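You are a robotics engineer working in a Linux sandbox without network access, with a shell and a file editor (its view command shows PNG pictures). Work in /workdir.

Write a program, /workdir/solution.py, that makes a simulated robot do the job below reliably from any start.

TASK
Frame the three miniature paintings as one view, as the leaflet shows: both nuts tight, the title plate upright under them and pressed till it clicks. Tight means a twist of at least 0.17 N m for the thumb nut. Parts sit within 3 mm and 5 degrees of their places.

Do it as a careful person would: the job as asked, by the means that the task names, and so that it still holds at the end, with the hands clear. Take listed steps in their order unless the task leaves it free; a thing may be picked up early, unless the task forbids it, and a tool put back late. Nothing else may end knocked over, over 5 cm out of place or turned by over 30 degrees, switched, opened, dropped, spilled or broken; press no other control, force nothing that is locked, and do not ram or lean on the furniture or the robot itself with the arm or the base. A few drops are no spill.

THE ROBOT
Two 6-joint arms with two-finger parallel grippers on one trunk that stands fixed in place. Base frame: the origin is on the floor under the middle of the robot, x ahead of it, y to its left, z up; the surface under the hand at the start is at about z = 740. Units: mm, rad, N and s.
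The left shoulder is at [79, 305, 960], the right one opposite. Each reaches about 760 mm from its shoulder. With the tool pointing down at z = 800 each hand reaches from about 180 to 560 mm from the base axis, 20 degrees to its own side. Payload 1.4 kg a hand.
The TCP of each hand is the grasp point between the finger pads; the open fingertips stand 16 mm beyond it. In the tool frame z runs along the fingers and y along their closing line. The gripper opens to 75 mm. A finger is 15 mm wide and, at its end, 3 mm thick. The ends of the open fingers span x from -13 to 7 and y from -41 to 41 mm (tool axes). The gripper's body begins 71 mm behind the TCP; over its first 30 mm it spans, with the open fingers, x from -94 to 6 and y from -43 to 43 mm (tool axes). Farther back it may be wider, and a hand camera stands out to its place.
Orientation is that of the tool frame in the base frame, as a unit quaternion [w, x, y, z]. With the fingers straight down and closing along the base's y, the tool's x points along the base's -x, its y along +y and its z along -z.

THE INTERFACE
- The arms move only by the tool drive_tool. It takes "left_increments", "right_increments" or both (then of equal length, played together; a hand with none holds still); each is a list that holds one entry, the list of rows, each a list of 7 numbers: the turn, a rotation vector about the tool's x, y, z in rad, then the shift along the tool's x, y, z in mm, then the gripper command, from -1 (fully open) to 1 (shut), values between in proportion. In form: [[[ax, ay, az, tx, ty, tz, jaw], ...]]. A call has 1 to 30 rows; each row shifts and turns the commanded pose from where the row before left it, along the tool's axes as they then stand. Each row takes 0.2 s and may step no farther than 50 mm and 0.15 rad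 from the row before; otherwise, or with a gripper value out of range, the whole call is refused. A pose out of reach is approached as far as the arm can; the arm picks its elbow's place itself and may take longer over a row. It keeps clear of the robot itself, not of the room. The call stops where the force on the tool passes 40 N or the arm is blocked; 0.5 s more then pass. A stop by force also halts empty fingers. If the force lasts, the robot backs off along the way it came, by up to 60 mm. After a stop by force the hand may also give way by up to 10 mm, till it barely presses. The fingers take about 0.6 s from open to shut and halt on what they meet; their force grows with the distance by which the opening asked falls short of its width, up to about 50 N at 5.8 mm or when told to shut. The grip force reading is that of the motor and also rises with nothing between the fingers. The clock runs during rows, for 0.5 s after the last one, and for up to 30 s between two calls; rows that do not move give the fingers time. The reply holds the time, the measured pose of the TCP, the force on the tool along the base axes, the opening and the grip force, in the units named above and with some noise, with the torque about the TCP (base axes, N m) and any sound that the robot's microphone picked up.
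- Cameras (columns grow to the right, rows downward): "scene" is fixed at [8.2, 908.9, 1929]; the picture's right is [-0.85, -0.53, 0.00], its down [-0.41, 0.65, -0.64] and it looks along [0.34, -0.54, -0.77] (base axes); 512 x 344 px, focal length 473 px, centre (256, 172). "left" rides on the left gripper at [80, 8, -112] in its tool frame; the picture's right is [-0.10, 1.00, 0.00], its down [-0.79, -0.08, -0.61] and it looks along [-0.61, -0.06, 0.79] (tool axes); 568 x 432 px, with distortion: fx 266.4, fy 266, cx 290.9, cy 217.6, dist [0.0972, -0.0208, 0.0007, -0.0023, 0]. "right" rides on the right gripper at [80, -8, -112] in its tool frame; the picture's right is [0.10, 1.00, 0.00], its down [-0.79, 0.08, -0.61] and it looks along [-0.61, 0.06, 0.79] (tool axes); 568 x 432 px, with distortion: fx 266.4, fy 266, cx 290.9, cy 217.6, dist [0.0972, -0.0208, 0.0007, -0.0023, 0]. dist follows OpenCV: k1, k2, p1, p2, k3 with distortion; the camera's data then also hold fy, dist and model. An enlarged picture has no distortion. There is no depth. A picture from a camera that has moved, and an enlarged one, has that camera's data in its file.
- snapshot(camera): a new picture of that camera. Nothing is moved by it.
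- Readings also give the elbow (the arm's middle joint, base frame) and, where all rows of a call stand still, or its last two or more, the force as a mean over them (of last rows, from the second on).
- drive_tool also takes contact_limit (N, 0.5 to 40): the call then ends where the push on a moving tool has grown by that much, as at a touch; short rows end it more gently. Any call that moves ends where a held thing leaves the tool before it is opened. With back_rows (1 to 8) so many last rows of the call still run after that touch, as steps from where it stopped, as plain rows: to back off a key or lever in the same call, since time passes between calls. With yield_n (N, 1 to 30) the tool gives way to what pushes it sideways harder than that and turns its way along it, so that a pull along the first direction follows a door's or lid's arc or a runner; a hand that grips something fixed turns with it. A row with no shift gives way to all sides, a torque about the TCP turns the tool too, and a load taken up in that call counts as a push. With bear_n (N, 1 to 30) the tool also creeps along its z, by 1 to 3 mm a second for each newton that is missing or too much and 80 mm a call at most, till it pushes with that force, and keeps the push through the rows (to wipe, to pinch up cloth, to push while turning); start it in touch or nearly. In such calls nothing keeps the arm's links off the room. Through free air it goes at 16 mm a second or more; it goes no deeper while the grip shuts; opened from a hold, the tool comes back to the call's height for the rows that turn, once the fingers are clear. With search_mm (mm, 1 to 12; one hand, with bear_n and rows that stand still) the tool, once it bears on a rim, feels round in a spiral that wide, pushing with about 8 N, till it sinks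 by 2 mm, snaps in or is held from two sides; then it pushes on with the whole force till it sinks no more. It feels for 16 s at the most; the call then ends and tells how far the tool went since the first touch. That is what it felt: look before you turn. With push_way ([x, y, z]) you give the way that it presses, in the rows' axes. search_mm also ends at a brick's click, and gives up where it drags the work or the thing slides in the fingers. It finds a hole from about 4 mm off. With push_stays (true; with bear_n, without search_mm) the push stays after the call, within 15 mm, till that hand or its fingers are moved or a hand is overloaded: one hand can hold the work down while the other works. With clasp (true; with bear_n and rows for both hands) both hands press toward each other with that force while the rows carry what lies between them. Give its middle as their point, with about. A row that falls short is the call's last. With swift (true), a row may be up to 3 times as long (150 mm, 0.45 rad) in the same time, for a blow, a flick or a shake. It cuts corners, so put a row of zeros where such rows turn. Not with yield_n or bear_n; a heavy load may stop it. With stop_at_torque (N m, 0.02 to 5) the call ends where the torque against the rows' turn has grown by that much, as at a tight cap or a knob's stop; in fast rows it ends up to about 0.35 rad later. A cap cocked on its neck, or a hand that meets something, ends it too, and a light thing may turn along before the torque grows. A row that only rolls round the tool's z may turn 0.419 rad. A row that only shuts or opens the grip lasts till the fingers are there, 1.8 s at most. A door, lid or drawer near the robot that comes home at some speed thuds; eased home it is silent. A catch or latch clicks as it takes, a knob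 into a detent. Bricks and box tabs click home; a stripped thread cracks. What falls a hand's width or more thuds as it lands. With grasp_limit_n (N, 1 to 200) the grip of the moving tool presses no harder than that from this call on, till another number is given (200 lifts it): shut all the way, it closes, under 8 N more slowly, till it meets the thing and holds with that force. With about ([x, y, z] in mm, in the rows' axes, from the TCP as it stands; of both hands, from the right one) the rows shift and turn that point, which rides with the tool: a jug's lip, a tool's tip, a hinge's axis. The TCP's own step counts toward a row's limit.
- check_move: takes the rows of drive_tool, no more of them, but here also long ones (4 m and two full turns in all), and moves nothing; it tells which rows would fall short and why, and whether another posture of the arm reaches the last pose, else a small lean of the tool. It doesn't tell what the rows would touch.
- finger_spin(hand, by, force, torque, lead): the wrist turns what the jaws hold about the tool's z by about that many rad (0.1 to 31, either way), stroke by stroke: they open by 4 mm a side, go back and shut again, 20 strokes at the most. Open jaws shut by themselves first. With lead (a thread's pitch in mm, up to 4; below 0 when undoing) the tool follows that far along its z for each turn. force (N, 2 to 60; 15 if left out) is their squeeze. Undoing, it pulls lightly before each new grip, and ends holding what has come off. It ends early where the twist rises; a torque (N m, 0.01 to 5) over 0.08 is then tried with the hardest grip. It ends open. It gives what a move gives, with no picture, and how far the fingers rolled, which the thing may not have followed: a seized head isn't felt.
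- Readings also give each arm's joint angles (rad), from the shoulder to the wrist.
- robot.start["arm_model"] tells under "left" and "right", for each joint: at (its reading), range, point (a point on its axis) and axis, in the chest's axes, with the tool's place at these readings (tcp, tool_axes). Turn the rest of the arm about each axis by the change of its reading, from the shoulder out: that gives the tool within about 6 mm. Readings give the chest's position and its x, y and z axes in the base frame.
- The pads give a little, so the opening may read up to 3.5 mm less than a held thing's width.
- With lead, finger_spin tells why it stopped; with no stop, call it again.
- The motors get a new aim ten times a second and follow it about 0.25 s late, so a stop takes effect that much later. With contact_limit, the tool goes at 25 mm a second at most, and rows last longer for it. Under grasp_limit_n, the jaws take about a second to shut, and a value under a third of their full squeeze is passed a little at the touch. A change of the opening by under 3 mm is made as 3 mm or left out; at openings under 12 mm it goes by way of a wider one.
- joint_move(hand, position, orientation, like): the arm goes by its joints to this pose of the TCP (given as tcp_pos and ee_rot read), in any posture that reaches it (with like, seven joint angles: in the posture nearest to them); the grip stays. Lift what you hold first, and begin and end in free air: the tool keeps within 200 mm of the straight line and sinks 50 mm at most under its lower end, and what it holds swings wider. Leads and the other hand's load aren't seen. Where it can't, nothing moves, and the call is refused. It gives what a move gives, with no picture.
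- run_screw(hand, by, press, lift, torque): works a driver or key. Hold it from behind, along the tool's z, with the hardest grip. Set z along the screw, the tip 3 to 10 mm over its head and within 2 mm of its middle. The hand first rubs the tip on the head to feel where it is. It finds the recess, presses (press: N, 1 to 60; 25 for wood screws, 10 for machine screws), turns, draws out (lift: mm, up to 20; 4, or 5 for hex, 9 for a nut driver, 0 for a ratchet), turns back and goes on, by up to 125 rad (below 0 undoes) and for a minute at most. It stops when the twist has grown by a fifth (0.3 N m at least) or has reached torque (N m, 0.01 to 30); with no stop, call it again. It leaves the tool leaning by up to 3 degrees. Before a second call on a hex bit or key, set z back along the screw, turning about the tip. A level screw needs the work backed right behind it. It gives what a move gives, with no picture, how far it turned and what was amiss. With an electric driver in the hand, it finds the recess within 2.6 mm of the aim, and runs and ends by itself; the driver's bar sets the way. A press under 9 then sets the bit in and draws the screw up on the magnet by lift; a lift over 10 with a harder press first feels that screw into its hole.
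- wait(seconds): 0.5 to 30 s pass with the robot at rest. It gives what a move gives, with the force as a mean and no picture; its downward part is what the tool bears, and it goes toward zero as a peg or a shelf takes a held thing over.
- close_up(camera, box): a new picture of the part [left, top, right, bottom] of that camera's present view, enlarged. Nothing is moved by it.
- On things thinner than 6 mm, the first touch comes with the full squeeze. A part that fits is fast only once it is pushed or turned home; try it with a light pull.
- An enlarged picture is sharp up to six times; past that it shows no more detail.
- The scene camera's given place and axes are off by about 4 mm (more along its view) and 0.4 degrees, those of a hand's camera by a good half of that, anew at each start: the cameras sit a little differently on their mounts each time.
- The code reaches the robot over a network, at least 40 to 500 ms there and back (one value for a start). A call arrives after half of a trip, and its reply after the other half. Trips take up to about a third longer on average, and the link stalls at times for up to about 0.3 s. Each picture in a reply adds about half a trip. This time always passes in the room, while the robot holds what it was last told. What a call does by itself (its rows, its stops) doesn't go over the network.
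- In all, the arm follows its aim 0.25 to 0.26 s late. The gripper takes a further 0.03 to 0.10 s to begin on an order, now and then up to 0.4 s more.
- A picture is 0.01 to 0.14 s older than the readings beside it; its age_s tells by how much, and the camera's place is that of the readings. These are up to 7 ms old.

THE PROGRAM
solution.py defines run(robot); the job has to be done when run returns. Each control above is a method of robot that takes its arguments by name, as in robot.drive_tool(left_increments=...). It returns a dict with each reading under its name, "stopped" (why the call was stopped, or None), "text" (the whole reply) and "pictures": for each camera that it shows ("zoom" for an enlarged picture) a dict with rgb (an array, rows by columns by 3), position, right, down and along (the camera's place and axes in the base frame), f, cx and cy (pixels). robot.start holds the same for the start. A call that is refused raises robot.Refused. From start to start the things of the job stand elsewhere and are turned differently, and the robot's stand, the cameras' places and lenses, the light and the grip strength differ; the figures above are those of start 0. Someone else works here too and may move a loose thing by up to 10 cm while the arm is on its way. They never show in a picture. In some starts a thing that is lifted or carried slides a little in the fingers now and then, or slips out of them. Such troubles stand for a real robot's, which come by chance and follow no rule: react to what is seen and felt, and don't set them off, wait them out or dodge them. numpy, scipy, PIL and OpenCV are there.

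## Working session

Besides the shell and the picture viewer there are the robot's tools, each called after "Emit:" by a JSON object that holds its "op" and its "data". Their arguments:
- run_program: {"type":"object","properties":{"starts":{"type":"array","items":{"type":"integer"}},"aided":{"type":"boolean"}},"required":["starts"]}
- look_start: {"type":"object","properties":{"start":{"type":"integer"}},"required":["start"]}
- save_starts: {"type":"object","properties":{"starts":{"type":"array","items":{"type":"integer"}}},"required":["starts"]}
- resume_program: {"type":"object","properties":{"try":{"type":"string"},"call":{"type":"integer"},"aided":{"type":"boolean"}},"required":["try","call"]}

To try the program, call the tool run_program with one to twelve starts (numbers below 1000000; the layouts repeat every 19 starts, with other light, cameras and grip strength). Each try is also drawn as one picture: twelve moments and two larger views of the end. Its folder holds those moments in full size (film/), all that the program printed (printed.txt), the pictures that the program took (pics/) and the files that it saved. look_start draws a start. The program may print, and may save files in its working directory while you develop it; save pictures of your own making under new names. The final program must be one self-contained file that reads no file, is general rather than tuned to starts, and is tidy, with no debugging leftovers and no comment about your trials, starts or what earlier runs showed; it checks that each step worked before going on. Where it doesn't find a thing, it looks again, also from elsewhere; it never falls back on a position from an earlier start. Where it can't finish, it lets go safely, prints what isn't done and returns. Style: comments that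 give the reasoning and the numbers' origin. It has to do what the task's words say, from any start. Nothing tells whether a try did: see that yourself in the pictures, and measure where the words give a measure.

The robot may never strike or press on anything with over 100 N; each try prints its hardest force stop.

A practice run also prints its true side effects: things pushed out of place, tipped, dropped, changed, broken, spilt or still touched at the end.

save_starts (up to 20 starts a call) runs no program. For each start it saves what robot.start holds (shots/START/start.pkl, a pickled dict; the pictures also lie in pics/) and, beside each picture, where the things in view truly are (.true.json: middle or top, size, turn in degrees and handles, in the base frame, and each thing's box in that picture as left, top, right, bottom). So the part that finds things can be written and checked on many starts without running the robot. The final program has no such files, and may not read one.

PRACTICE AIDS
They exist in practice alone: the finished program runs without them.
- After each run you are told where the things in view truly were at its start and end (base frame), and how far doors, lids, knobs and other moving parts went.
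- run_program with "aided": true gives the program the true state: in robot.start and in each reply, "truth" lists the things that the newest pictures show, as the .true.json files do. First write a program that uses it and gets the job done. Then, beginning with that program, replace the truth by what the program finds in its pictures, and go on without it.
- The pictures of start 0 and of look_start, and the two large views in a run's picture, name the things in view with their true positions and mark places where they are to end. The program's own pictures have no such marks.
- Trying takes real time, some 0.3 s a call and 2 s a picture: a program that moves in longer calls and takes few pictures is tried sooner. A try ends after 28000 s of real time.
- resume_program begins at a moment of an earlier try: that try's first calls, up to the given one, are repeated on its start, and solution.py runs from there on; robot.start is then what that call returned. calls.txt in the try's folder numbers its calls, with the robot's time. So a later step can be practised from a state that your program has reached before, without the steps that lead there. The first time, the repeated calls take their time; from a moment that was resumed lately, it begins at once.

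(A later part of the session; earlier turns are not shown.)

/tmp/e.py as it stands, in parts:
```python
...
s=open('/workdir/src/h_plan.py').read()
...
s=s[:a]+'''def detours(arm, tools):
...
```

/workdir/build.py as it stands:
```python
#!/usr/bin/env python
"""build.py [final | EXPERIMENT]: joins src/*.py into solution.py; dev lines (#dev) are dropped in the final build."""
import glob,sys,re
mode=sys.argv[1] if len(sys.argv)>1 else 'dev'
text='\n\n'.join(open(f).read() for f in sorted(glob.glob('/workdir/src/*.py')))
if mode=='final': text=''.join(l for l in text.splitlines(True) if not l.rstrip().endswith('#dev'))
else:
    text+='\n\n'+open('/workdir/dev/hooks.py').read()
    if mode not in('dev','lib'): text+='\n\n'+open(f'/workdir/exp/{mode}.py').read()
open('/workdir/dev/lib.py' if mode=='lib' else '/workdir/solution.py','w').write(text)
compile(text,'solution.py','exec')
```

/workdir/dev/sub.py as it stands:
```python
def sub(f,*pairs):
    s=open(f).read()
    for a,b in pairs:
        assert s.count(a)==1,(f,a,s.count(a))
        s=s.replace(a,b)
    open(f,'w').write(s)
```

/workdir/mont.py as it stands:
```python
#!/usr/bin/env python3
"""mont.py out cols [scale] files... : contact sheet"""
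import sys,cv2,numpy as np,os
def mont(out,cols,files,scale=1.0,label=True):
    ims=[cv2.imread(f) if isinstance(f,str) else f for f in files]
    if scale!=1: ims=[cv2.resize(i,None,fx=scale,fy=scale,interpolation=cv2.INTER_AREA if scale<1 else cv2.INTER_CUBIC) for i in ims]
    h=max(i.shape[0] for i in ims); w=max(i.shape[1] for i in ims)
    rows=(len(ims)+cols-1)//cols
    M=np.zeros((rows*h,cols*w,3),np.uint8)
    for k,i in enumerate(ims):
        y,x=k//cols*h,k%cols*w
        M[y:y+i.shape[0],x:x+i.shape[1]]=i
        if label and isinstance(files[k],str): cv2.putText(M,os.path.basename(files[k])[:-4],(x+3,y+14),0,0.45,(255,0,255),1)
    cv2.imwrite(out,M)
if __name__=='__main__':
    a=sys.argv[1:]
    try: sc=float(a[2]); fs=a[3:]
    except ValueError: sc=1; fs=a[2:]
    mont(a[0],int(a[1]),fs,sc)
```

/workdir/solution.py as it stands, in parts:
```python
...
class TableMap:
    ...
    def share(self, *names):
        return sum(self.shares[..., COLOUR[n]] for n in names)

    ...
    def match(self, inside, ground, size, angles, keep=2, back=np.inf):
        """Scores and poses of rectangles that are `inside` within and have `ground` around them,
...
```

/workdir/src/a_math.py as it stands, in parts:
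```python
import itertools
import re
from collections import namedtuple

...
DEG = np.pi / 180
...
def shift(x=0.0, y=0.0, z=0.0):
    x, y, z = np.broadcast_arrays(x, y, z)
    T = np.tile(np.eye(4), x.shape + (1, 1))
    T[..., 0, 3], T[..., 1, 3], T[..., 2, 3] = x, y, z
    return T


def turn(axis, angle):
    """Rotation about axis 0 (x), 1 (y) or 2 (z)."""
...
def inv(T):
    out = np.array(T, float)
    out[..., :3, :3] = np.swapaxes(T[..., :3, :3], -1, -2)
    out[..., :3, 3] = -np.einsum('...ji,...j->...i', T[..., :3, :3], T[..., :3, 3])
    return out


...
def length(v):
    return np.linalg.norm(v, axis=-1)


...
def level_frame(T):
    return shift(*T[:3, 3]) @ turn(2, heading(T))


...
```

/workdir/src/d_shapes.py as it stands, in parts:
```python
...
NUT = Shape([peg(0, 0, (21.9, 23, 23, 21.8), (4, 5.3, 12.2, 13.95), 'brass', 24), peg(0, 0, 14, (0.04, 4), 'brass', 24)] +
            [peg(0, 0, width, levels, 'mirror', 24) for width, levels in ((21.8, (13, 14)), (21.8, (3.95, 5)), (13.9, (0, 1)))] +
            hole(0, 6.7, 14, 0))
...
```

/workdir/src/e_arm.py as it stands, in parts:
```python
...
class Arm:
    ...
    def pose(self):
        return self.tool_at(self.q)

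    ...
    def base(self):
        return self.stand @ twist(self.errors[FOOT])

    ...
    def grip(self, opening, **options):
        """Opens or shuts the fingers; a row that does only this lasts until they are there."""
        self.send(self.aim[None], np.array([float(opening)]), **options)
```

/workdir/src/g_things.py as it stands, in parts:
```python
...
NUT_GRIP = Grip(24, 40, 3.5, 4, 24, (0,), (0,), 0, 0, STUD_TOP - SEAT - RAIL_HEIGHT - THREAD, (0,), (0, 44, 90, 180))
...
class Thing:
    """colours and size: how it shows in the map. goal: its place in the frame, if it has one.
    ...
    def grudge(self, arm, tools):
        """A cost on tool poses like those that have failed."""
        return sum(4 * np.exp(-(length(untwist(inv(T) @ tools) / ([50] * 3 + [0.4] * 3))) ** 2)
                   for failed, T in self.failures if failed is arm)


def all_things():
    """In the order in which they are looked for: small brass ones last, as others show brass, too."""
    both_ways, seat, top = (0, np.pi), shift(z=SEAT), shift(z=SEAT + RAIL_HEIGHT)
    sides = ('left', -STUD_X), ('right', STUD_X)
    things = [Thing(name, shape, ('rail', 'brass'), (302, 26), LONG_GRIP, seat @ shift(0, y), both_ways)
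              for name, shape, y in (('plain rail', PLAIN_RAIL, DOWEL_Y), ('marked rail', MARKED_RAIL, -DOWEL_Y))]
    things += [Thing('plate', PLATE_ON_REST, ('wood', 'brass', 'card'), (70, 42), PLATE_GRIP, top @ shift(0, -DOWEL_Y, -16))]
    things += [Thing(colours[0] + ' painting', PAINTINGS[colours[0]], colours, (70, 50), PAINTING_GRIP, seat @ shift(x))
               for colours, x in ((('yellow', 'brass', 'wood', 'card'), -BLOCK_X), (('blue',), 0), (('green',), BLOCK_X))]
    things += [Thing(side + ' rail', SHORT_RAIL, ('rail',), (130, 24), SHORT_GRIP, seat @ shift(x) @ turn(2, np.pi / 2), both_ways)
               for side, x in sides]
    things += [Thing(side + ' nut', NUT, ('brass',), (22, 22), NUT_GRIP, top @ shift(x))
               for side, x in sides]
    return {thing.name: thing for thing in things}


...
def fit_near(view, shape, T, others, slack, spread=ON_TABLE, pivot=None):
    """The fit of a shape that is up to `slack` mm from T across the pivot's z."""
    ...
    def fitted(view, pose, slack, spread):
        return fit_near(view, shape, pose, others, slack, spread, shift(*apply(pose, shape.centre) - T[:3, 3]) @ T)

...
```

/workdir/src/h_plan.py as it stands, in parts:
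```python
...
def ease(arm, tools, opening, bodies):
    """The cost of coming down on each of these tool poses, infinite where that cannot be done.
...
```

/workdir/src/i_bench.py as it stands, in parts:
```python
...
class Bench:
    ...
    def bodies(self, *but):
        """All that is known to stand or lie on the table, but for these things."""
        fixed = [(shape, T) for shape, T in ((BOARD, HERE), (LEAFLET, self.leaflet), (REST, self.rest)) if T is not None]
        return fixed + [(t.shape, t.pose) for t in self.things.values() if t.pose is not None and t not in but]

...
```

```bash
cd /workdir && awk '{ if (length($0) > 130) print FILENAME": "FNR": "$0 }' src/*.py; sed -n 1655,1672p solution.py
```

```text
src/d_shapes.py: 75:         (-15.2, -2.5, -15.2, 2.5), (-17, 2.5, -13.4, 2.5), (-11, -2.5, -11, 2.5), (-7.2, -2.5, -7.2, 2.5), (-4.5, -2.5, -4.5, 2.5),
src/e_arm.py: 242:             circle = shift(sway * np.cos(angle), sway * np.sin(angle)) @ pads @ turn(2, sway / 200 * np.sin(1.4 * angle)) @ inv(pads) @ T
src/g_things.py: 71:     things += [Thing(side + ' rail', SHORT_RAIL, ('rail',), (130, 24), SHORT_GRIP, seat @ shift(x) @ turn(2, np.pi / 2), both_ways)
src/g_things.py: 210:     return sorted(((score * (1 + np.exp(-(length((T[:3, 3] - around)[:2]) / 150) ** 2)) / 2, T) for score, T in found if score > 0.2),
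src/g_things.py: 259:             fits = [fit if view is first else fitted(view, fit.pose, 10, np.minimum(spread, [8] * 3 + [0.06] * 3)) for view in views]
src/h_plan.py: 188:         return ease(arm, thing.pose @ G, thing.grip.open, bodies + [(thing.shape, thing.pose)]) + thing.grudge(arm, thing.pose @ G)
src/h_plan.py: 204:             first += [(cost[k], arm, G[k]) for k in np.argsort(cost)[np.s_[:600] if fallen else np.s_[:120:4]] if np.isfinite(cost[k])]
src/h_plan.py: 288:             then = np.minimum(then, length(ends[:, :2, 3] - arm.base[:2, 3]) / 40) + far / 100 + 2 * abs(off) + 2 * np.exp(-gap / 8)
src/i_bench.py: 86:         for score, T in table.match(table.share('card', 'wood'), table.share('table'), (342, 170), np.arange(-24, 25, 4) * DEG, 3):
src/i_bench.py: 250:         fit = fit_near(view, thing.shape, thing.pose, self.bodies(thing), slack, [8, 8, 3, 0.01, 0.01, 0.15], level_frame(thing.pose))
src/j_job.py: 123:         thing.pose = shift(z=pose[2, 3] - thing.pose[2, 3]) @ level_frame(thing.pose) @ inv(level_frame(pose)) @ pose if steady else None
src/j_job.py: 183:             say('PLAN', thing.name, move.arm and (move.arm.name, move.final, '%.1f' % move.cost, pp(move.grasp), pp(move.to)))  #dev
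src/j_job.py: 215:         say('board %.2f %d' % (fit.score, fit.support), pp(inv(arm.pose) @ fit.pose @ arm.pose), [int(f.support) for f in fits])  #dev
src/j_job.py: 244:         say('held %.2f %d' % (fit.score, fit.support), chosen, fit.pose is not None and pp(arm.taken[0] @ inv(tool) @ fit.pose))  #dev
src/j_job.py: 392:             say('SEATED', thing.name, '%.2f %d share %.2f off %.1f' % (flat.score, flat.support, share, off), pp(inv(goal) @ flat.pose), pp(inv(goal) @ free.pose), truth_on_board(thing))  #dev
src/j_job.py: 613:         return [(self.put_in, name) for name in names] + [(self.screw_on, 'left nut'), (self.screw_on, 'right nut'), (self.fit_plate, 'plate')]
        self.go(arm, goal, jaw)

    # ----- the first look round

    def sweep(self, arm, stations):
        """Pictures from these stations. After each setback they lie a little elsewhere, and so does the glare."""
        views = []
        for bearing, *rest in stations:
            self.travel(arm, self.station(arm, bearing + 8 * np.sin(GOLDEN_ANGLE * self.setbacks), *rest), 75)
            views.append(arm.snapshot())
        return views

    def sight_board(self, arm, view, wide):
        """Fits the board in a view and lets the arm's model learn from it."""
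        tool, others = arm.tool_at(arm.place(view).q), self.bodies()[1:]
        zoom = view.f / arm.lens.f
        starts = search(view, BOARD, HERE, planar(24, 3, np.arange(-6, 7, 2) * DEG), blur=3 * zoom) if wide else [HERE]
        reaches = np.geomspace(20 * zoom, 3, 5).round()
```

```bash
cd /workdir && cat > /tmp/tidy.py <<'EOF'
import sys
sys.path.insert(0,'/workdir/dev')
from sub import sub
sub('src/a_math.py', ('import itertools\nimport re\n', '''"""Frames three miniature paintings as one view: paintings, rails, thumb nuts and title plate, in the leaflet's order.

The arms are soft and their readings are degrees off, while the parts fit to a millimetre. So each arm learns its own
errors from its camera's views of the board, and before a part is put in, both its seat and the way it lies in the
fingers are measured in pictures. Every step is checked by sight, feel or sound; after a setback the part is looked
for anew and the step is tried again.
"""
import itertools
import re
'''))
sub('src/d_shapes.py', ('''        (-15.2, -2.5, -15.2, 2.5), (-17, 2.5, -13.4, 2.5), (-11, -2.5, -11, 2.5), (-7.2, -2.5, -7.2, 2.5), (-4.5, -2.5, -4.5, 2.5),
        (2.8, -2.5, 2.8, 2.5), (5.6, 2, 6, -2), (10, 2.2, 12, -2.5), (13.3, 2.5, 15, -0.3), (15, -0.3, 15, -2.5))]))''',
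'''        (-15.2, -2.5, -15.2, 2.5), (-17, 2.5, -13.4, 2.5), (-11, -2.5, -11, 2.5), (-7.2, -2.5, -7.2, 2.5),
        (-4.5, -2.5, -4.5, 2.5), (2.8, -2.5, 2.8, 2.5), (5.6, 2, 6, -2), (10, 2.2, 12, -2.5), (13.3, 2.5, 15, -0.3),
        (15, -0.3, 15, -2.5))]))'''))
sub('src/e_arm.py', ('''            circle = shift(sway * np.cos(angle), sway * np.sin(angle)) @ pads @ turn(2, sway / 200 * np.sin(1.4 * angle)) @ inv(pads) @ T
''','''            to_and_fro = pads @ turn(2, sway / 200 * np.sin(1.4 * angle)) @ inv(pads)
            circle = shift(sway * np.cos(angle), sway * np.sin(angle)) @ to_and_fro @ T
'''))
sub('src/g_things.py', ('''SHORT_GRIP, seat @ shift(x) @ turn(2, np.pi / 2), both_ways)
               for side, x in sides]''','''SHORT_GRIP, seat @ shift(x) @ turn(2, np.pi / 2),
                     both_ways) for side, x in sides]'''),
('''    things += [Thing(side + ' nut', NUT, ('brass',), (22, 22), NUT_GRIP, top @ shift(x))
               for side, x in sides]''','''    things += [Thing(side + ' nut', NUT, ('brass',), (22, 22), NUT_GRIP, top @ shift(x)) for side, x in sides]'''),
('''    return sorted(((score * (1 + np.exp(-(length((T[:3, 3] - around)[:2]) / 150) ** 2)) / 2, T) for score, T in found if score > 0.2),
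                  key=lambda v: -v[0])''','''    return sorted(((score * (1 + np.exp(-(length((T[:3, 3] - around)[:2]) / 150) ** 2)) / 2, T)
                   for score, T in found if score > 0.2), key=lambda v: -v[0])'''),
('''            fits = [fit if view is first else fitted(view, fit.pose, 10, np.minimum(spread, [8] * 3 + [0.06] * 3)) for view in views]''',
'''            alike = np.minimum(spread, [8] * 3 + [0.06] * 3)
            fits = [fit if view is first else fitted(view, fit.pose, 10, alike) for view in views]'''))
sub('src/h_plan.py', ('''        return ease(arm, thing.pose @ G, thing.grip.open, bodies + [(thing.shape, thing.pose)]) + thing.grudge(arm, thing.pose @ G)''',
'''        tools = thing.pose @ G
        return ease(arm, tools, thing.grip.open, bodies + [(thing.shape, thing.pose)]) + thing.grudge(arm, tools)'''),
('''            first += [(cost[k], arm, G[k]) for k in np.argsort(cost)[np.s_[:600] if fallen else np.s_[:120:4]] if np.isfinite(cost[k])]''',
'''            cheapest = np.argsort(cost)[np.s_[:600] if fallen else np.s_[:120:4]]
            first += [(cost[k], arm, G[k]) for k in cheapest if np.isfinite(cost[k])]'''),
('''            then = np.minimum(then, length(ends[:, :2, 3] - arm.base[:2, 3]) / 40) + far / 100 + 2 * abs(off) + 2 * np.exp(-gap / 8)''',
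'''            then = np.minimum(then, length(ends[:, :2, 3] - arm.base[:2, 3]) / 40)
            then += far / 100 + 2 * abs(off) + 2 * np.exp(-gap / 8)'''))
sub('src/i_bench.py', ('''        for score, T in table.match(table.share('card', 'wood'), table.share('table'), (342, 170), np.arange(-24, 25, 4) * DEG, 3):''',
'''        for _, T in table.match(table.share('card', 'wood'), table.share('table'), (342, 170), np.arange(-24, 25, 4) * DEG, 3):'''),
('''        fit = fit_near(view, thing.shape, thing.pose, self.bodies(thing), slack, [8, 8, 3, 0.01, 0.01, 0.15], level_frame(thing.pose))''',
'''        spread = [8, 8, 3, 0.01, 0.01, 0.15]
        fit = fit_near(view, thing.shape, thing.pose, self.bodies(thing), slack, spread, level_frame(thing.pose))'''))
sub('src/j_job.py', ('''        thing.pose = shift(z=pose[2, 3] - thing.pose[2, 3]) @ level_frame(thing.pose) @ inv(level_frame(pose)) @ pose if steady else None''',
'''        settled = shift(z=pose[2, 3] - thing.pose[2, 3]) @ level_frame(thing.pose) @ inv(level_frame(pose)) @ pose
        thing.pose = settled if steady else None'''),
('''        return [(self.put_in, name) for name in names] + [(self.screw_on, 'left nut'), (self.screw_on, 'right nut'), (self.fit_plate, 'plate')]''',
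'''        fastening = [(self.screw_on, 'left nut'), (self.screw_on, 'right nut'), (self.fit_plate, 'plate')]
        return [(self.put_in, name) for name in names] + fastening'''))
EOF
./py /tmp/tidy.py; grep -n "score" src/i_bench.py | sed -n 1,12p; ./build.py final && ./py dev/lint.py | tail -3; diff -r bak/src_043 src | grep -c '^[<>]'; awk '{ if (length($0) > 130) print FNR": "length($0) }' solution.py
```

```text
79:        say('sight', '%.2f %d' % (fit.score, fit.support), pp(fit.pose))  #dev
80:        if fit.score > 0.35 and fit.support > 40:
90:            say('board %.2f' % score, len(arm.sightings), pp(arm.foot @ inv(arm.base)))  #dev
150:        """Looks for all parts in a map made from these views. Returns the lowest of their scores."""
153:        table, scores, things = TableMap(views), [], list(self.things.values())
157:        things[2:4] = sorted(things[2:4], key=lambda thing: -locate(thing, views, table, self.bodies()).score)
163:            scores.append(fit.score)
164:            say('find', thing.name, '%.2f' % fit.score, fit.pose is not None and pp(fit.pose))  #dev
165:            if fit.score > 0.35:
170:        return min(scores)
224:            for score, T in likely_places(thing, views, self.bodies(), around, reach)[:3]:
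225:                say('likely %.2f' % score, pp(T))  #dev
attrs never stored ['CELL', 'bite', 'cant', 'entry', 'final', 'final_spots', 'floor', 'grasp', 'open', 'play', 'roll', 'spins', 'spots', 'taking', 'to']
attrs never read ['__init__']
long lines []
49
```

```bash
cd /workdir && sed -i "s/say('board %.2f' % score, len(arm.sightings)/say('board', len(arm.sightings)/" src/i_bench.py && ./build.py final && cp -r src bak/src_044 && cp solution.py bak/solution_044.py && ./py -c "
import ast;t=ast.parse(open('solution.py').read());print(len(t.body))
import importlib.util as u;s=u.spec_from_file_location('s','solution.py');m=u.module_from_spec(s);s.loader.exec_module(m);print(m.run)"; grep -n "say(\|pp(" solution.py | grep -v "wrap(" | head
```

```text
161
<function run at 0x7f1002f38e00>
```

Emit:
{"op": "run_program", "data": {"starts": [1000,1001,1002,1003,1004,1005,1006,1007,1008,1009,1010,1011], "aided": false}}

```text
start 1000: the program ran to its end; ended at 1413 s after 664 calls; force stops 0; side effects: none; picture: runs/044_start1000/film.png
truly, at the start (base frame, mm): miniature painting middle [361.0, 202.0, 748.0], turned 139.0 degrees; miniature painting middle [376.0, -240.0, 748.0], turned -46.0 degrees; miniature painting middle [515.0, 79.0, 748.0], turned 87.0 degrees; marked long frame rail middle [730.0, -525.0, 750.0], turned -121.0 degrees; long frame rail middle [756.0, 268.0, 750.0], turned 113.0 degrees; short frame rail middle [603.0, 245.0, 750.0], turned 163.0 degrees; short frame rail middle [545.0, -405.0, 750.0], turned 88.0 degrees; thumb nut middle [511.0, 331.0, 747.0], turned 50.0 degrees; thumb nut middle [413.0, 345.0, 747.0], turned -32.0 degrees; title plate middle [537.0, -527.0, 755.0], turned -128.0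 degrees; backing board middle [530.0, -150.0, 767.0], turned -90.0 degrees
truly, at the end (base frame, mm): miniature painting middle [530.0, -74.0, 763.0], turned -90.0 degrees; miniature painting middle [530.0, -150.0, 763.0], turned -90.0 degrees; miniature painting middle [530.0, -226.0, 763.0], turned -90.0 degrees; marked long frame rail middle [476.0, -150.0, 765.0], turned -90.0 degrees; long frame rail middle [584.0, -150.0, 765.0], turned 90.0 degrees; short frame rail middle [530.0, -9.0, 765.0], turned 180.0 degrees; short frame rail middle [530.0, -290.0, 765.0], turned -180.0 degrees; thumb nut middle [531.0, -10.0, 782.0], turned -105.0 degrees; title plate middle [476.0, -150.0, 774.0], turned -89.0 degrees; plate rest middle [531.0, -523.0, 748.0], turned -127.0 degrees
Setback: the marked rail slipped out.
Done.

start 1001: the program ran to its end; ended at 1056 s after 549 calls; force stops 0; side effects: none; picture: runs/044_start1001/film.png
truly, at the start (base frame, mm): miniature painting middle [487.0, 291.0, 748.0], turned -164.0 degrees; miniature painting middle [280.0, -267.0, 748.0], turned -52.0 degrees; miniature painting middle [229.0, 33.0, 748.0], turned -125.0 degrees; marked long frame rail middle [553.0, -666.0, 750.0], turned -78.0 degrees; long frame rail middle [586.0, 124.0, 750.0], turned -85.0 degrees; short frame rail middle [514.0, 74.0, 750.0], turned -84.0 degrees; short frame rail middle [289.0, -550.0, 750.0], turned -120.0 degrees; thumb nut middle [348.0, -154.0, 747.0], turned 23.0 degrees; thumb nut middle [384.0, 24.0, 747.0], turned -121.0 degrees; title plate middle [427.0, -492.0, 755.0], turned -93.0 degrees; plate rest middle [427.0, -492.0, 748.0], turned -93.0 degrees; backing board middle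 [480.0, -200.0, 767.0], turned -90.0 degrees
truly, at the end (base frame, mm): miniature painting middle [480.0, -124.0, 763.0], turned -90.0 degrees; miniature painting middle [480.0, -200.0, 763.0], turned -90.0 degrees; miniature painting middle [480.0, -276.0, 763.0], turned -90.0 degrees; marked long frame rail middle [426.0, -200.0, 765.0], turned 90.0 degrees; long frame rail middle [534.0, -201.0, 765.0], turned -90.0 degrees; short frame rail middle [480.0, -60.0, 765.0], turned 0.0 degrees; short frame rail middle [479.0, -340.0, 765.0], turned 0.0 degrees; thumb nut middle [479.0, -340.0, 782.0], turned 157.0 degrees; thumb nut middle [480.0, -60.0, 782.0], turned -126.0 degrees; title plate middle [426.0, -200.0, 774.0], turned -90.0 degrees; plate rest middle [425.0, -491.0, 748.0], turned -93.0 degrees
Setback: the blue painting cannot be brought over its place.
Done.

start 1002: the program ran to its end; ended at 1103 s after 573 calls; force stops 0; side effects: none; picture: runs/044_start1002/film.png
truly, at the start (base frame, mm): miniature painting middle [567.0, 374.0, 748.0], turned 163.0 degrees; miniature painting middle [517.0, -219.0, 748.0], turned -153.0 degrees; miniature painting middle [380.0, -80.0, 748.0], turned -151.0 degrees; marked long frame rail middle [702.0, -406.0, 750.0], turned 84.0 degrees; long frame rail middle [713.0, 401.0, 750.0], turned 121.0 degrees; short frame rail middle [674.0, 4.0, 750.0], turned 87.0 degrees; short frame rail middle [328.0, -254.0, 750.0], turned 70.0 degrees; thumb nut middle [388.0, 169.0, 747.0], turned -34.0 degrees; thumb nut middle [535.0, 237.0, 747.0], turned 33.0 degrees; title plate middle [488.0, -317.0, 755.0], turned -107.0 degrees; backing board middle [530.0, 0.0, 767.0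], turned -90.0 degrees; plate rest middle [488.0, -317.0, 748.0], turned -107.0 degrees
truly, at the end (base frame, mm): miniature painting middle [531.0, 76.0, 763.0], turned -90.0 degrees; miniature painting middle [530.0, 0.0, 763.0], turned -90.0 degrees; miniature painting middle [530.0, -76.0, 763.0], turned -90.0 degrees; marked long frame rail middle [476.0, 0.0, 765.0], turned -90.0 degrees; long frame rail middle [584.0, 0.0, 765.0], turned 90.0 degrees; short frame rail middle [531.0, 140.0, 765.0], turned 0.0 degrees; short frame rail middle [530.0, -140.0, 765.0], turned 0.0 degrees; thumb nut middle [530.0, -140.0, 782.0], turned 9.0 degrees; thumb nut middle [531.0, 140.0, 782.0], turned -176.0 degrees; title plate middle [476.0, 0.0, 774.0], turned -90.0 degrees; plate rest middle [482.0, -315.0, 748.0], turned -108.0 degrees
Done.

start 1003: the program ran to its end; ended at 1088 s after 597 calls; force stops 0; side effects: none; picture: runs/044_start1003/film.png
truly, at the start (base frame, mm): miniature painting middle [373.0, 78.0, 748.0], turned -53.0 degrees; miniature painting middle [518.0, -558.0, 748.0], turned -18.0 degrees; miniature painting middle [360.0, 210.0, 748.0], turned 71.0 degrees; marked long frame rail middle [596.0, -537.0, 750.0], turned -90.0 degrees; long frame rail middle [527.0, 268.0, 750.0], turned 90.0 degrees; short frame rail middle [250.0, 11.0, 750.0], turned -136.0 degrees; short frame rail middle [297.0, -461.0, 750.0], turned 146.0 degrees; thumb nut middle [461.0, 32.0, 747.0], turned -99.0 degrees; thumb nut middle [474.0, 211.0, 747.0], turned -16.0 degrees; title plate middle [473.0, -446.0, 755.0], turned -95.0 degrees; plate rest middle [473.0, -446.0, 748.0], turned -95.0 degrees; backing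 board middle [480.0, -200.0, 767.0], turned -90.0 degrees
truly, at the end (base frame, mm): miniature painting middle [479.0, -124.0, 763.0], turned -90.0 degrees; miniature painting middle [480.0, -199.0, 763.0], turned -91.0 degrees; miniature painting middle [479.0, -276.0, 763.0], turned -90.0 degrees; marked long frame rail middle [426.0, -200.0, 765.0], turned 90.0 degrees; long frame rail middle [534.0, -200.0, 765.0], turned 90.0 degrees; short frame rail middle [480.0, -60.0, 765.0], turned 0.0 degrees; short frame rail middle [479.0, -340.0, 765.0], turned 180.0 degrees; thumb nut middle [479.0, -340.0, 782.0], turned -163.0 degrees; thumb nut middle [480.0, -60.0, 782.0], turned 44.0 degrees; title plate middle [426.0, -200.0, 774.0], turned -90.0 degrees; plate rest middle [471.0, -446.0, 748.0], turned -96.0 degrees
Done.

start 1004: the program ran to its end; ended at 1040 s after 522 calls; force stops 0; side effects: none; picture: runs/044_start1004/film.png
truly, at the start (base frame, mm): miniature painting middle [358.0, 162.0, 748.0], turned -121.0 degrees; miniature painting middle [383.0, -380.0, 748.0], turned 141.0 degrees; miniature painting middle [282.0, -40.0, 748.0], turned -125.0 degrees; marked long frame rail middle [590.0, -590.0, 750.0], turned -86.0 degrees; long frame rail middle [699.0, 207.0, 750.0], turned -80.0 degrees; short frame rail middle [462.0, 105.0, 750.0], turned -54.0 degrees; short frame rail middle [310.0, -265.0, 750.0], turned -90.0 degrees; thumb nut middle [464.0, 221.0, 747.0], turned -92.0 degrees; thumb nut middle [562.0, 200.0, 747.0], turned 173.0 degrees; title plate middle [482.0, -412.0, 755.0], turned -99.0 degrees; plate rest middle [482.0, -412.0, 748.0], turned -99.0 degrees; backing board middle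 [480.0, -150.0, 767.0], turned -90.0 degrees
truly, at the end (base frame, mm): miniature painting middle [480.0, -73.0, 763.0], turned -90.0 degrees; miniature painting middle [480.0, -150.0, 763.0], turned -90.0 degrees; miniature painting middle [479.0, -225.0, 763.0], turned -90.0 degrees; marked long frame rail middle [426.0, -149.0, 765.0], turned 90.0 degrees; long frame rail middle [534.0, -150.0, 765.0], turned -90.0 degrees; short frame rail middle [481.0, -10.0, 765.0], turned 0.0 degrees; short frame rail middle [479.0, -290.0, 765.0], turned 180.0 degrees; thumb nut middle [481.0, -10.0, 782.0], turned -50.0 degrees; thumb nut middle [479.0, -290.0, 782.0], turned 179.0 degrees; title plate middle [426.0, -149.0, 774.0], turned -90.0 degrees; plate rest middle [477.0, -411.0, 748.0], turned -99.0 degrees
Done.

start 1005: the program ran to its end; ended at 1179 s after 577 calls; force stops 0; side effects: none; picture: runs/044_start1005/film.png
truly, at the start (base frame, mm): miniature painting middle [530.0, 231.0, 748.0], turned 144.0 degrees; miniature painting middle [704.0, -375.0, 748.0], turned -145.0 degrees; miniature painting middle [728.0, 360.0, 748.0], turned 178.0 degrees; marked long frame rail middle [545.0, -342.0, 750.0], turned -101.0 degrees; long frame rail middle [535.0, 457.0, 750.0], turned -92.0 degrees; short frame rail middle [384.0, 240.0, 750.0], turned 27.0 degrees; short frame rail middle [312.0, -275.0, 750.0], turned -82.0 degrees; thumb nut middle [467.0, 328.0, 747.0], turned 87.0 degrees; thumb nut middle [419.0, 402.0, 747.0], turned -41.0 degrees; title plate middle [455.0, -307.0, 755.0], turned -97.0 degrees; plate rest middle [455.0, -307.0, 748.0], turned -97.0 degrees
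truly, at the end (base frame, mm): miniature painting middle [480.0, 77.0, 763.0], turned -90.0 degrees; miniature painting middle [479.0, 1.0, 763.0], turned -90.0 degrees; miniature painting middle [479.0, -75.0, 763.0], turned -90.0 degrees; marked long frame rail middle [425.0, 0.0, 765.0], turned -90.0 degrees; long frame rail middle [534.0, 1.0, 765.0], turned 90.0 degrees; short frame rail middle [480.0, 140.0, 765.0], turned 0.0 degrees; short frame rail middle [479.0, -139.0, 765.0], turned 0.0 degrees; thumb nut middle [479.0, -140.0, 782.0], turned 105.0 degrees; thumb nut middle [480.0, 140.0, 782.0], turned 87.0 degrees; title plate middle [425.0, 0.0, 774.0], turned -90.0 degrees; plate rest middle [450.0, -306.0, 748.0], turned -97.0 degrees
Done.

start 1006: the program ran to its end; ended at 1283 s after 641 calls; force stops 0; side effects: none; picture: runs/044_start1006/film.png
truly, at the start (base frame, mm): miniature painting middle [464.0, 267.0, 748.0], turned 30.0 degrees; miniature painting middle [306.0, -228.0, 748.0], turned 70.0 degrees; miniature painting middle [661.0, 181.0, 748.0], turned 100.0 degrees; marked long frame rail middle [573.0, -570.0, 750.0], turned -3.0 degrees; long frame rail middle [572.0, 292.0, 750.0], turned -78.0 degrees; short frame rail middle [321.0, 106.0, 750.0], turned -63.0 degrees; short frame rail middle [248.0, -396.0, 750.0], turned -83.0 degrees; thumb nut middle [539.0, 97.0, 747.0], turned 159.0 degrees; title plate middle [529.0, -401.0, 755.0], turned -72.0 degrees; backing board middle [480.0, -100.0, 767.0], turned -90.0 degrees
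truly, at the end (base frame, mm): miniature painting middle [479.0, -24.0, 763.0], turned -90.0 degrees; miniature painting middle [479.0, -100.0, 763.0], turned -90.0 degrees; miniature painting middle [479.0, -176.0, 763.0], turned -90.0 degrees; marked long frame rail middle [425.0, -100.0, 765.0], turned 90.0 degrees; long frame rail middle [533.0, -100.0, 765.0], turned -90.0 degrees; short frame rail middle [479.0, 40.0, 765.0], turned 0.0 degrees; short frame rail middle [479.0, -240.0, 765.0], turned 0.0 degrees; thumb nut middle [479.0, -240.0, 782.0], turned 77.0 degrees; thumb nut middle [480.0, 40.0, 782.0], turned 123.0 degrees; title plate middle [425.0, -100.0, 774.0], turned -90.0 degrees; plate rest middle [526.0, -402.0, 748.0], turned -72.0 degrees
Setback: the right rail slipped out.
Setback: the right arm was stopped: stopped in row 10 (right hand): the held thing left the tool; the commanded pose is now the measured one.
Done.

start 1007: the program ran to its end; ended at 2156 s after 980 calls; force stops 0; side effects: none; picture: runs/044_start1007/film.png
truly, at the start (base frame, mm): miniature painting middle [445.0, 426.0, 748.0], turned -34.0 degrees; miniature painting middle [363.0, -283.0, 748.0], turned 96.0 degrees; miniature painting middle [550.0, 333.0, 748.0], turned 69.0 degrees; marked long frame rail middle [751.0, -395.0, 750.0], turned 118.0 degrees; long frame rail middle [709.0, 356.0, 750.0], turned 92.0 degrees; short frame rail middle [418.0, 218.0, 750.0], turned -27.0 degrees; short frame rail middle [534.0, -269.0, 750.0], turned -13.0 degrees; thumb nut middle [583.0, 247.0, 747.0], turned 166.0 degrees; thumb nut middle [449.0, 526.0, 747.0], turned -96.0 degrees; title plate middle [570.0, -381.0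, 755.0], turned -92.0 degrees; backing board middle [580.0, 0.0, 767.0], turned -90.0 degrees
truly, at the end (base frame, mm): miniature painting middle [579.0, 77.0, 763.0], turned -90.0 degrees; miniature painting middle [580.0, 0.0, 763.0], turned -90.0 degrees; miniature painting middle [579.0, -76.0, 763.0], turned -90.0 degrees; marked long frame rail middle [526.0, 0.0, 765.0], turned -90.0 degrees; long frame rail middle [633.0, 0.0, 765.0], turned 90.0 degrees; short frame rail middle [580.0, 140.0, 765.0], turned 0.0 degrees; short frame rail middle [579.0, -140.0, 765.0], turned 0.0 degrees; thumb nut middle [579.0, -140.0, 782.0], turned 109.0 degrees; thumb nut middle [580.0, 140.0, 782.0], turned -73.0 degrees; title plate middle [526.0, 0.0, 774.0], turned -90.0 degrees; plate rest middle [536.0, -384.0, 748.0], turned -91.0 degrees
Setback: the left arm was stopped: stopped in row 18 (left hand): the held thing left the tool; the commanded pose is now the measured one.
Setback: the yellow painting cannot be gripped where it lies.
Setback: the fingers missed the plate.
Setback: the fingers missed the plate.
Setback: the plate slipped out.
Setback: the fingers missed the plate.
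Setback: no free way for the right arm.
Done.

start 1008: the program ran to its end; ended at 1094 s after 574 calls; force stops 0; side effects: none; picture: runs/044_start1008/film.png
truly, at the start (base frame, mm): miniature painting middle [496.0, 177.0, 748.0], turned 128.0 degrees; miniature painting middle [329.0, -387.0, 748.0], turned -122.0 degrees; miniature painting middle [286.0, 35.0, 748.0], turned 93.0 degrees; marked long frame rail middle [636.0, -600.0, 750.0], turned 165.0 degrees; long frame rail middle [581.0, 272.0, 750.0], turned 92.0 degrees; short frame rail middle [784.0, 187.0, 750.0], turned 116.0 degrees; short frame rail middle [702.0, -459.0, 750.0], turned -129.0 degrees; thumb nut middle [462.0, 383.0, 747.0], turned -116.0 degrees; thumb nut middle [563.0, 66.0, 747.0], turned -12.0 degrees; title plate middle [511.0, -467.0, 755.0], turned -85.0 degrees; plate rest middle [511.0, -467.0, 748.0], turned -85.0 degrees; backing board middle [480.0, -150.0, 767.0], turned -90.0 degrees
truly, at the end (base frame, mm): miniature painting middle [481.0, -75.0, 763.0], turned -90.0 degrees; miniature painting middle [480.0, -151.0, 763.0], turned -90.0 degrees; miniature painting middle [480.0, -226.0, 763.0], turned -90.0 degrees; marked long frame rail middle [426.0, -150.0, 765.0], turned -90.0 degrees; long frame rail middle [534.0, -150.0, 765.0], turned -90.0 degrees; short frame rail middle [480.0, -10.0, 765.0], turned 180.0 degrees; short frame rail middle [480.0, -290.0, 765.0], turned -180.0 degrees; thumb nut middle [480.0, -10.0, 782.0], turned -87.0 degrees; thumb nut middle [480.0, -290.0, 782.0], turned 34.0 degrees; title plate middle [426.0, -150.0, 774.0], turned -90.0 degrees; plate rest middle [509.0, -467.0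, 748.0], turned -86.0 degrees
Done.

start 1009: the program ran to its end; ended at 1239 s after 663 calls; force stops 0; side effects: none; picture: runs/044_start1009/film.png
truly, at the start (base frame, mm): miniature painting middle [481.0, 230.0, 748.0], turned 11.0 degrees; miniature painting middle [700.0, -247.0, 748.0], turned 114.0 degrees; miniature painting middle [320.0, 52.0, 748.0], turned -130.0 degrees; marked long frame rail middle [762.0, -480.0, 750.0], turned -93.0 degrees; long frame rail middle [734.0, 266.0, 750.0], turned -42.0 degrees; short frame rail middle [560.0, 195.0, 750.0], turned -100.0 degrees; short frame rail middle [446.0, -357.0, 750.0], turned 2.0 degrees; thumb nut middle [583.0, 369.0, 747.0], turned -173.0 degrees; thumb nut middle [576.0, 322.0, 747.0], turned 32.0 degrees; title plate middle [355.0, -464.0, 755.0], turned -67.0 degrees; backing board middle [530.0, -100.0, 767.0], turned -90.0 degrees; plate rest middle [355.0, -464.0, 748.0], turned -67.0 degrees
truly, at the end (base frame, mm): miniature painting middle [530.0, -24.0, 763.0], turned -90.0 degrees; miniature painting middle [530.0, -100.0, 763.0], turned -90.0 degrees; miniature painting middle [530.0, -176.0, 763.0], turned -90.0 degrees; marked long frame rail middle [476.0, -100.0, 765.0], turned 90.0 degrees; long frame rail middle [584.0, -101.0, 765.0], turned -90.0 degrees; short frame rail middle [530.0, 40.0, 765.0], turned 0.0 degrees; short frame rail middle [529.0, -240.0, 765.0], turned 0.0 degrees; thumb nut middle [530.0, 40.0, 782.0], turned 177.0 degrees; thumb nut middle [530.0, -240.0, 782.0], turned -131.0 degrees; title plate middle [476.0, -100.0, 774.0], turned -90.0 degrees; plate rest middle [353.0, -463.0, 748.0], turned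 -68.0 degrees
Done.

start 1010: the program ran to its end; ended at 1144 s after 583 calls; force stops 0; side effects: none; picture: runs/044_start1010/film.png
truly, at the start (base frame, mm): miniature painting middle [316.0, 83.0, 748.0], turned -46.0 degrees; miniature painting middle [261.0, -303.0, 748.0], turned 16.0 degrees; miniature painting middle [349.0, -44.0, 748.0], turned -142.0 degrees; marked long frame rail middle [705.0, -630.0, 750.0], turned -94.0 degrees; long frame rail middle [599.0, 240.0, 750.0], turned 81.0 degrees; short frame rail middle [760.0, 166.0, 750.0], turned -95.0 degrees; short frame rail middle [471.0, -496.0, 750.0], turned 155.0 degrees; thumb nut middle [480.0, 75.0, 747.0], turned 138.0 degrees; thumb nut middle [497.0, 147.0, 747.0], turned 106.0 degrees; title plate middle [348.0, -496.0, 755.0], turned -57.0 degrees; plate rest middle [348.0, -496.0, 748.0], turned -57.0 degrees; backing board middle [480.0, -200.0, 767.0], turned -90.0 degrees
truly, at the end (base frame, mm): miniature painting middle [479.0, -125.0, 763.0], turned -90.0 degrees; miniature painting middle [480.0, -200.0, 763.0], turned -90.0 degrees; miniature painting middle [479.0, -277.0, 763.0], turned -90.0 degrees; marked long frame rail middle [425.0, -201.0, 765.0], turned 90.0 degrees; long frame rail middle [534.0, -201.0, 765.0], turned 90.0 degrees; short frame rail middle [480.0, -61.0, 765.0], turned 0.0 degrees; short frame rail middle [479.0, -341.0, 765.0], turned 180.0 degrees; thumb nut middle [479.0, -341.0, 782.0], turned 159.0 degrees; thumb nut middle [480.0, -61.0, 782.0], turned 112.0 degrees; title plate middle [425.0, -201.0, 774.0], turned -89.0 degrees; plate rest middle [344.0, -495.0, 748.0], turned -58.0 degrees
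Done.

start 1011: the program ran to its end; ended at 1278 s after 678 calls; force stops 0; side effects: none; picture: runs/044_start1011/film.png
truly, at the start (base frame, mm): miniature painting middle [557.0, 217.0, 748.0], turned -175.0 degrees; miniature painting middle [400.0, -404.0, 748.0], turned -108.0 degrees; miniature painting middle [486.0, 53.0, 748.0], turned -2.0 degrees; marked long frame rail middle [756.0, -561.0, 750.0], turned -106.0 degrees; long frame rail middle [461.0, 297.0, 750.0], turned -174.0 degrees; short frame rail middle [310.0, 208.0, 750.0], turned 33.0 degrees; short frame rail middle [275.0, -400.0, 750.0], turned 52.0 degrees; thumb nut middle [584.0, 86.0, 747.0], turned 3.0 degrees; thumb nut middle [472.0, -5.0, 747.0], turned -85.0 degrees; title plate middle [513.0, -594.0, 755.0], turned -63.0 degrees; backing board middle [530.0, -200.0, 767.0], turned -90.0 degrees
truly, at the end (base frame, mm): miniature painting middle [530.0, -124.0, 763.0], turned -90.0 degrees; miniature painting middle [530.0, -200.0, 763.0], turned -90.0 degrees; miniature painting middle [530.0, -276.0, 763.0], turned -90.0 degrees; marked long frame rail middle [476.0, -199.0, 765.0], turned 90.0 degrees; long frame rail middle [584.0, -200.0, 765.0], turned 90.0 degrees; short frame rail middle [530.0, -60.0, 765.0], turned 180.0 degrees; short frame rail middle [529.0, -340.0, 765.0], turned 0.0 degrees; thumb nut middle [530.0, -60.0, 782.0], turned 56.0 degrees; thumb nut middle [529.0, -340.0, 782.0], turned -82.0 degrees; title plate middle [476.0, -199.0, 774.0], turned -90.0 degrees; plate rest middle [510.0, -591.0, 748.0], turned -63.0 degrees
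Done.
```

View /workdir/runs/044_start1000/film.png

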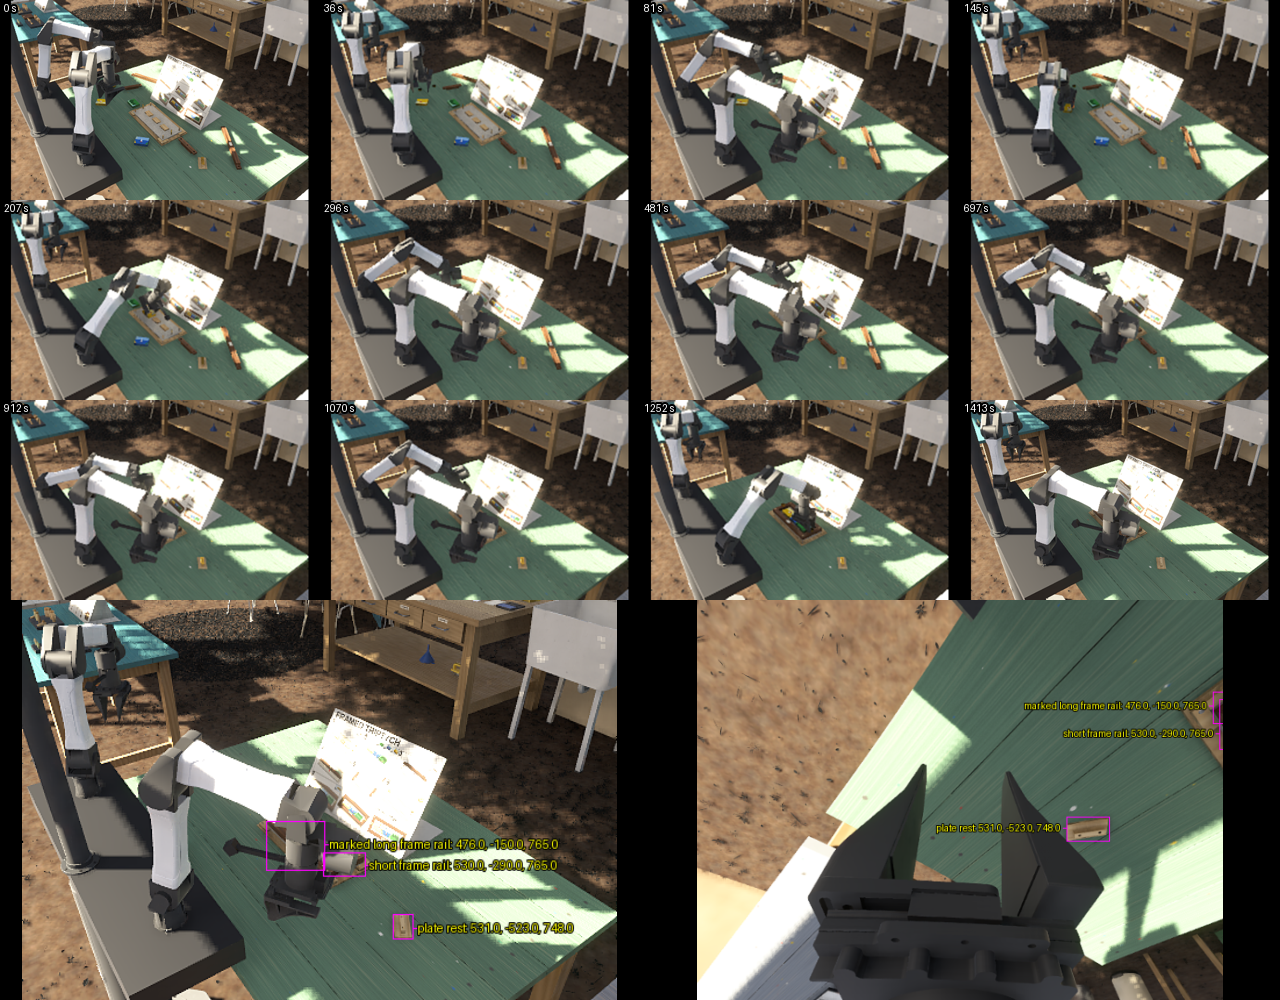

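View /workdir/runs/044_start1007/film.png

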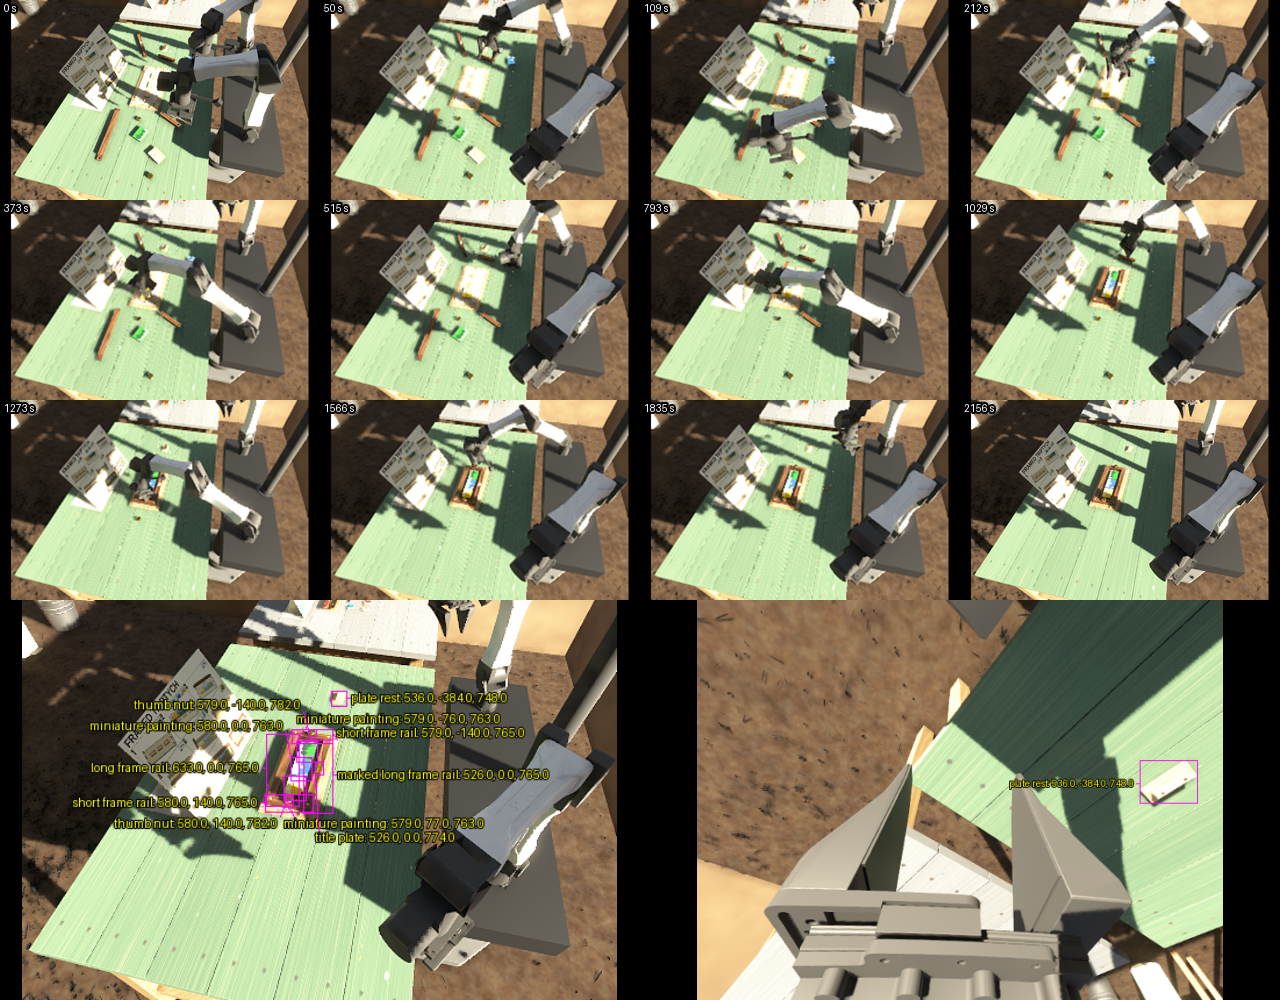

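```bash
cd /workdir && ls runs/044_start1007 runs/044_start1007/film && ls runs/044_start1007/pics | wc -l && cat runs/044_start1007/printed.txt && sed -n 1,3p runs/044_start1007/calls.txt | cut -c1-400
```

```text
runs/044_start1007:
calls.txt
film
film.png
pics
printed.txt
solution.py

runs/044_start1007/film:
00_0s.png
01_50s.png
02_109s.png
03_212s.png
04_373s.png
05_515s.png
06_793s.png
07_1029s.png
08_1273s.png
09_1566s.png
10_1835s.png
11_2156s.png
520
Setback: the left arm was stopped: stopped in row 18 (left hand): the held thing left the tool; the commanded pose is now the measured one.
Setback: the yellow painting cannot be gripped where it lies.
Setback: the fingers missed the plate.
Setback: the fingers missed the plate.
Setback: the plate slipped out.
Setback: the fingers missed the plate.
Setback: no free way for the right arm.
Done.
1 3.9 s drive_tool
2 6.6 s drive_tool
3 6.8 s snapshot
```

```bash
cd /workdir && ls runs/044_start1000/pics | grep -v json | tail -22; tail -60 runs/044_start1000/calls.txt | tr '\n' ';'; cat dev/vw.py
```

```text
600_right.png
611_zoom.png
612_right.png
665_right.png
667_right.png
670_zoom.png
676_zoom.png
678_zoom.png
679_right.png
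683_zoom.png
684_right.png
687_zoom.png
688_right.png
691_zoom.png
692_right.png
695_zoom.png
696_right.png
700_zoom.png
701_right.png
704_right.png
706_right.png
709_right.png
605 1316.9 s drive_tool;606 1317.9 s drive_tool;607 1319.9 s drive_tool;608 1321.6 s drive_tool;609 1321.8 s snapshot;610 1326.9 s drive_tool;611 1327.1 s snapshot;612 1334.6 s drive_tool;613 1335.9 s drive_tool;614 1336.1 s close_up;615 1338.3 s drive_tool;616 1340.2 s drive_tool;617 1342.2 s drive_tool;618 1343.3 s drive_tool;619 1345.1 s drive_tool;620 1345.4 s close_up;621 1350.3 s drive_tool;622 1350.6 s close_up;623 1351.0 s snapshot;624 1353.4 s drive_tool;625 1355.4 s drive_tool;626 1356.7 s drive_tool;627 1356.9 s close_up;628 1357.3 s snapshot;629 1358.6 s drive_tool;630 1360.1 s drive_tool;631 1360.3 s close_up;632 1360.8 s snapshot;633 1363.6 s drive_tool;634 1365.5 s drive_tool;635 1365.8 s close_up;636 1366.2 s snapshot;637 1368.4 s drive_tool;638 1370.6 s drive_tool;639 1370.8 s close_up;640 1371.3 s snapshot;641 1373.5 s drive_tool;642 1374.8 s drive_tool;643 1375.8 s drive_tool;644 1376.0 s close_up;645 1376.5 s snapshot;646 1377.9 s drive_tool;647 1379.7 s drive_tool;648 1379.9 s snapshot;649 1386.1 s drive_tool;650 1386.3 s snapshot;651 1389.4 s drive_tool;652 1389.6 s snapshot;653 1392.1 s drive_tool;654 1394.0 s drive_tool;655 1395.7 s drive_tool;656 1397.1 s drive_tool;657 1398.4 s drive_tool;658 1399.8 s drive_tool;659 1401.1 s drive_tool;660 1402.5 s drive_tool;661 1404.0 s drive_tool;662 1405.9 s drive_tool;663 1407.2 s drive_tool;664 1412.6 s drive_tool;"""vw.py out cols scale RUN:n ... (or files)"""
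import sys,pickle,cv2,numpy as np
from mont import mont
cache={}
def views(run):
    if run not in cache:
        f=open(f'runs/{run}/views.pkl','rb'); L=[]
        while f.peek(1): L.append(pickle.load(f))
        cache[run]=L
    return cache[run]
ims=[]
for a in sys.argv[4:]:
    if ':' in a:
        run,ns=a.split(':')
        for n in ns.split(','):
            v=min(views(run),key=lambda v:abs(v['n']-int(n))); im=cv2.imdecode(v['picture']['rgb'],1)[...,::-1].copy()
            cv2.putText(im,'%s #%d %s'%(run[4:],v['n'],v['hand']),(4,16),0,.55,(255,0,255),1); ims.append(im)
    else: ims.append(a)
mont(sys.argv[1],int(sys.argv[2]),ims,float(sys.argv[3]))
```

```bash
cd /workdir && P=runs/044_start1000/pics; ./py dev/vw.py /tmp/m.png 3 0.9 $P/612_right.png $P/665_right.png $P/667_right.png $P/704_right.png $P/706_right.png $P/709_right.png && ls -la /tmp/m.png
```

```text
-rw-r--r-- 1 agent agent 1677180 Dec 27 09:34 /tmp/m.png
```

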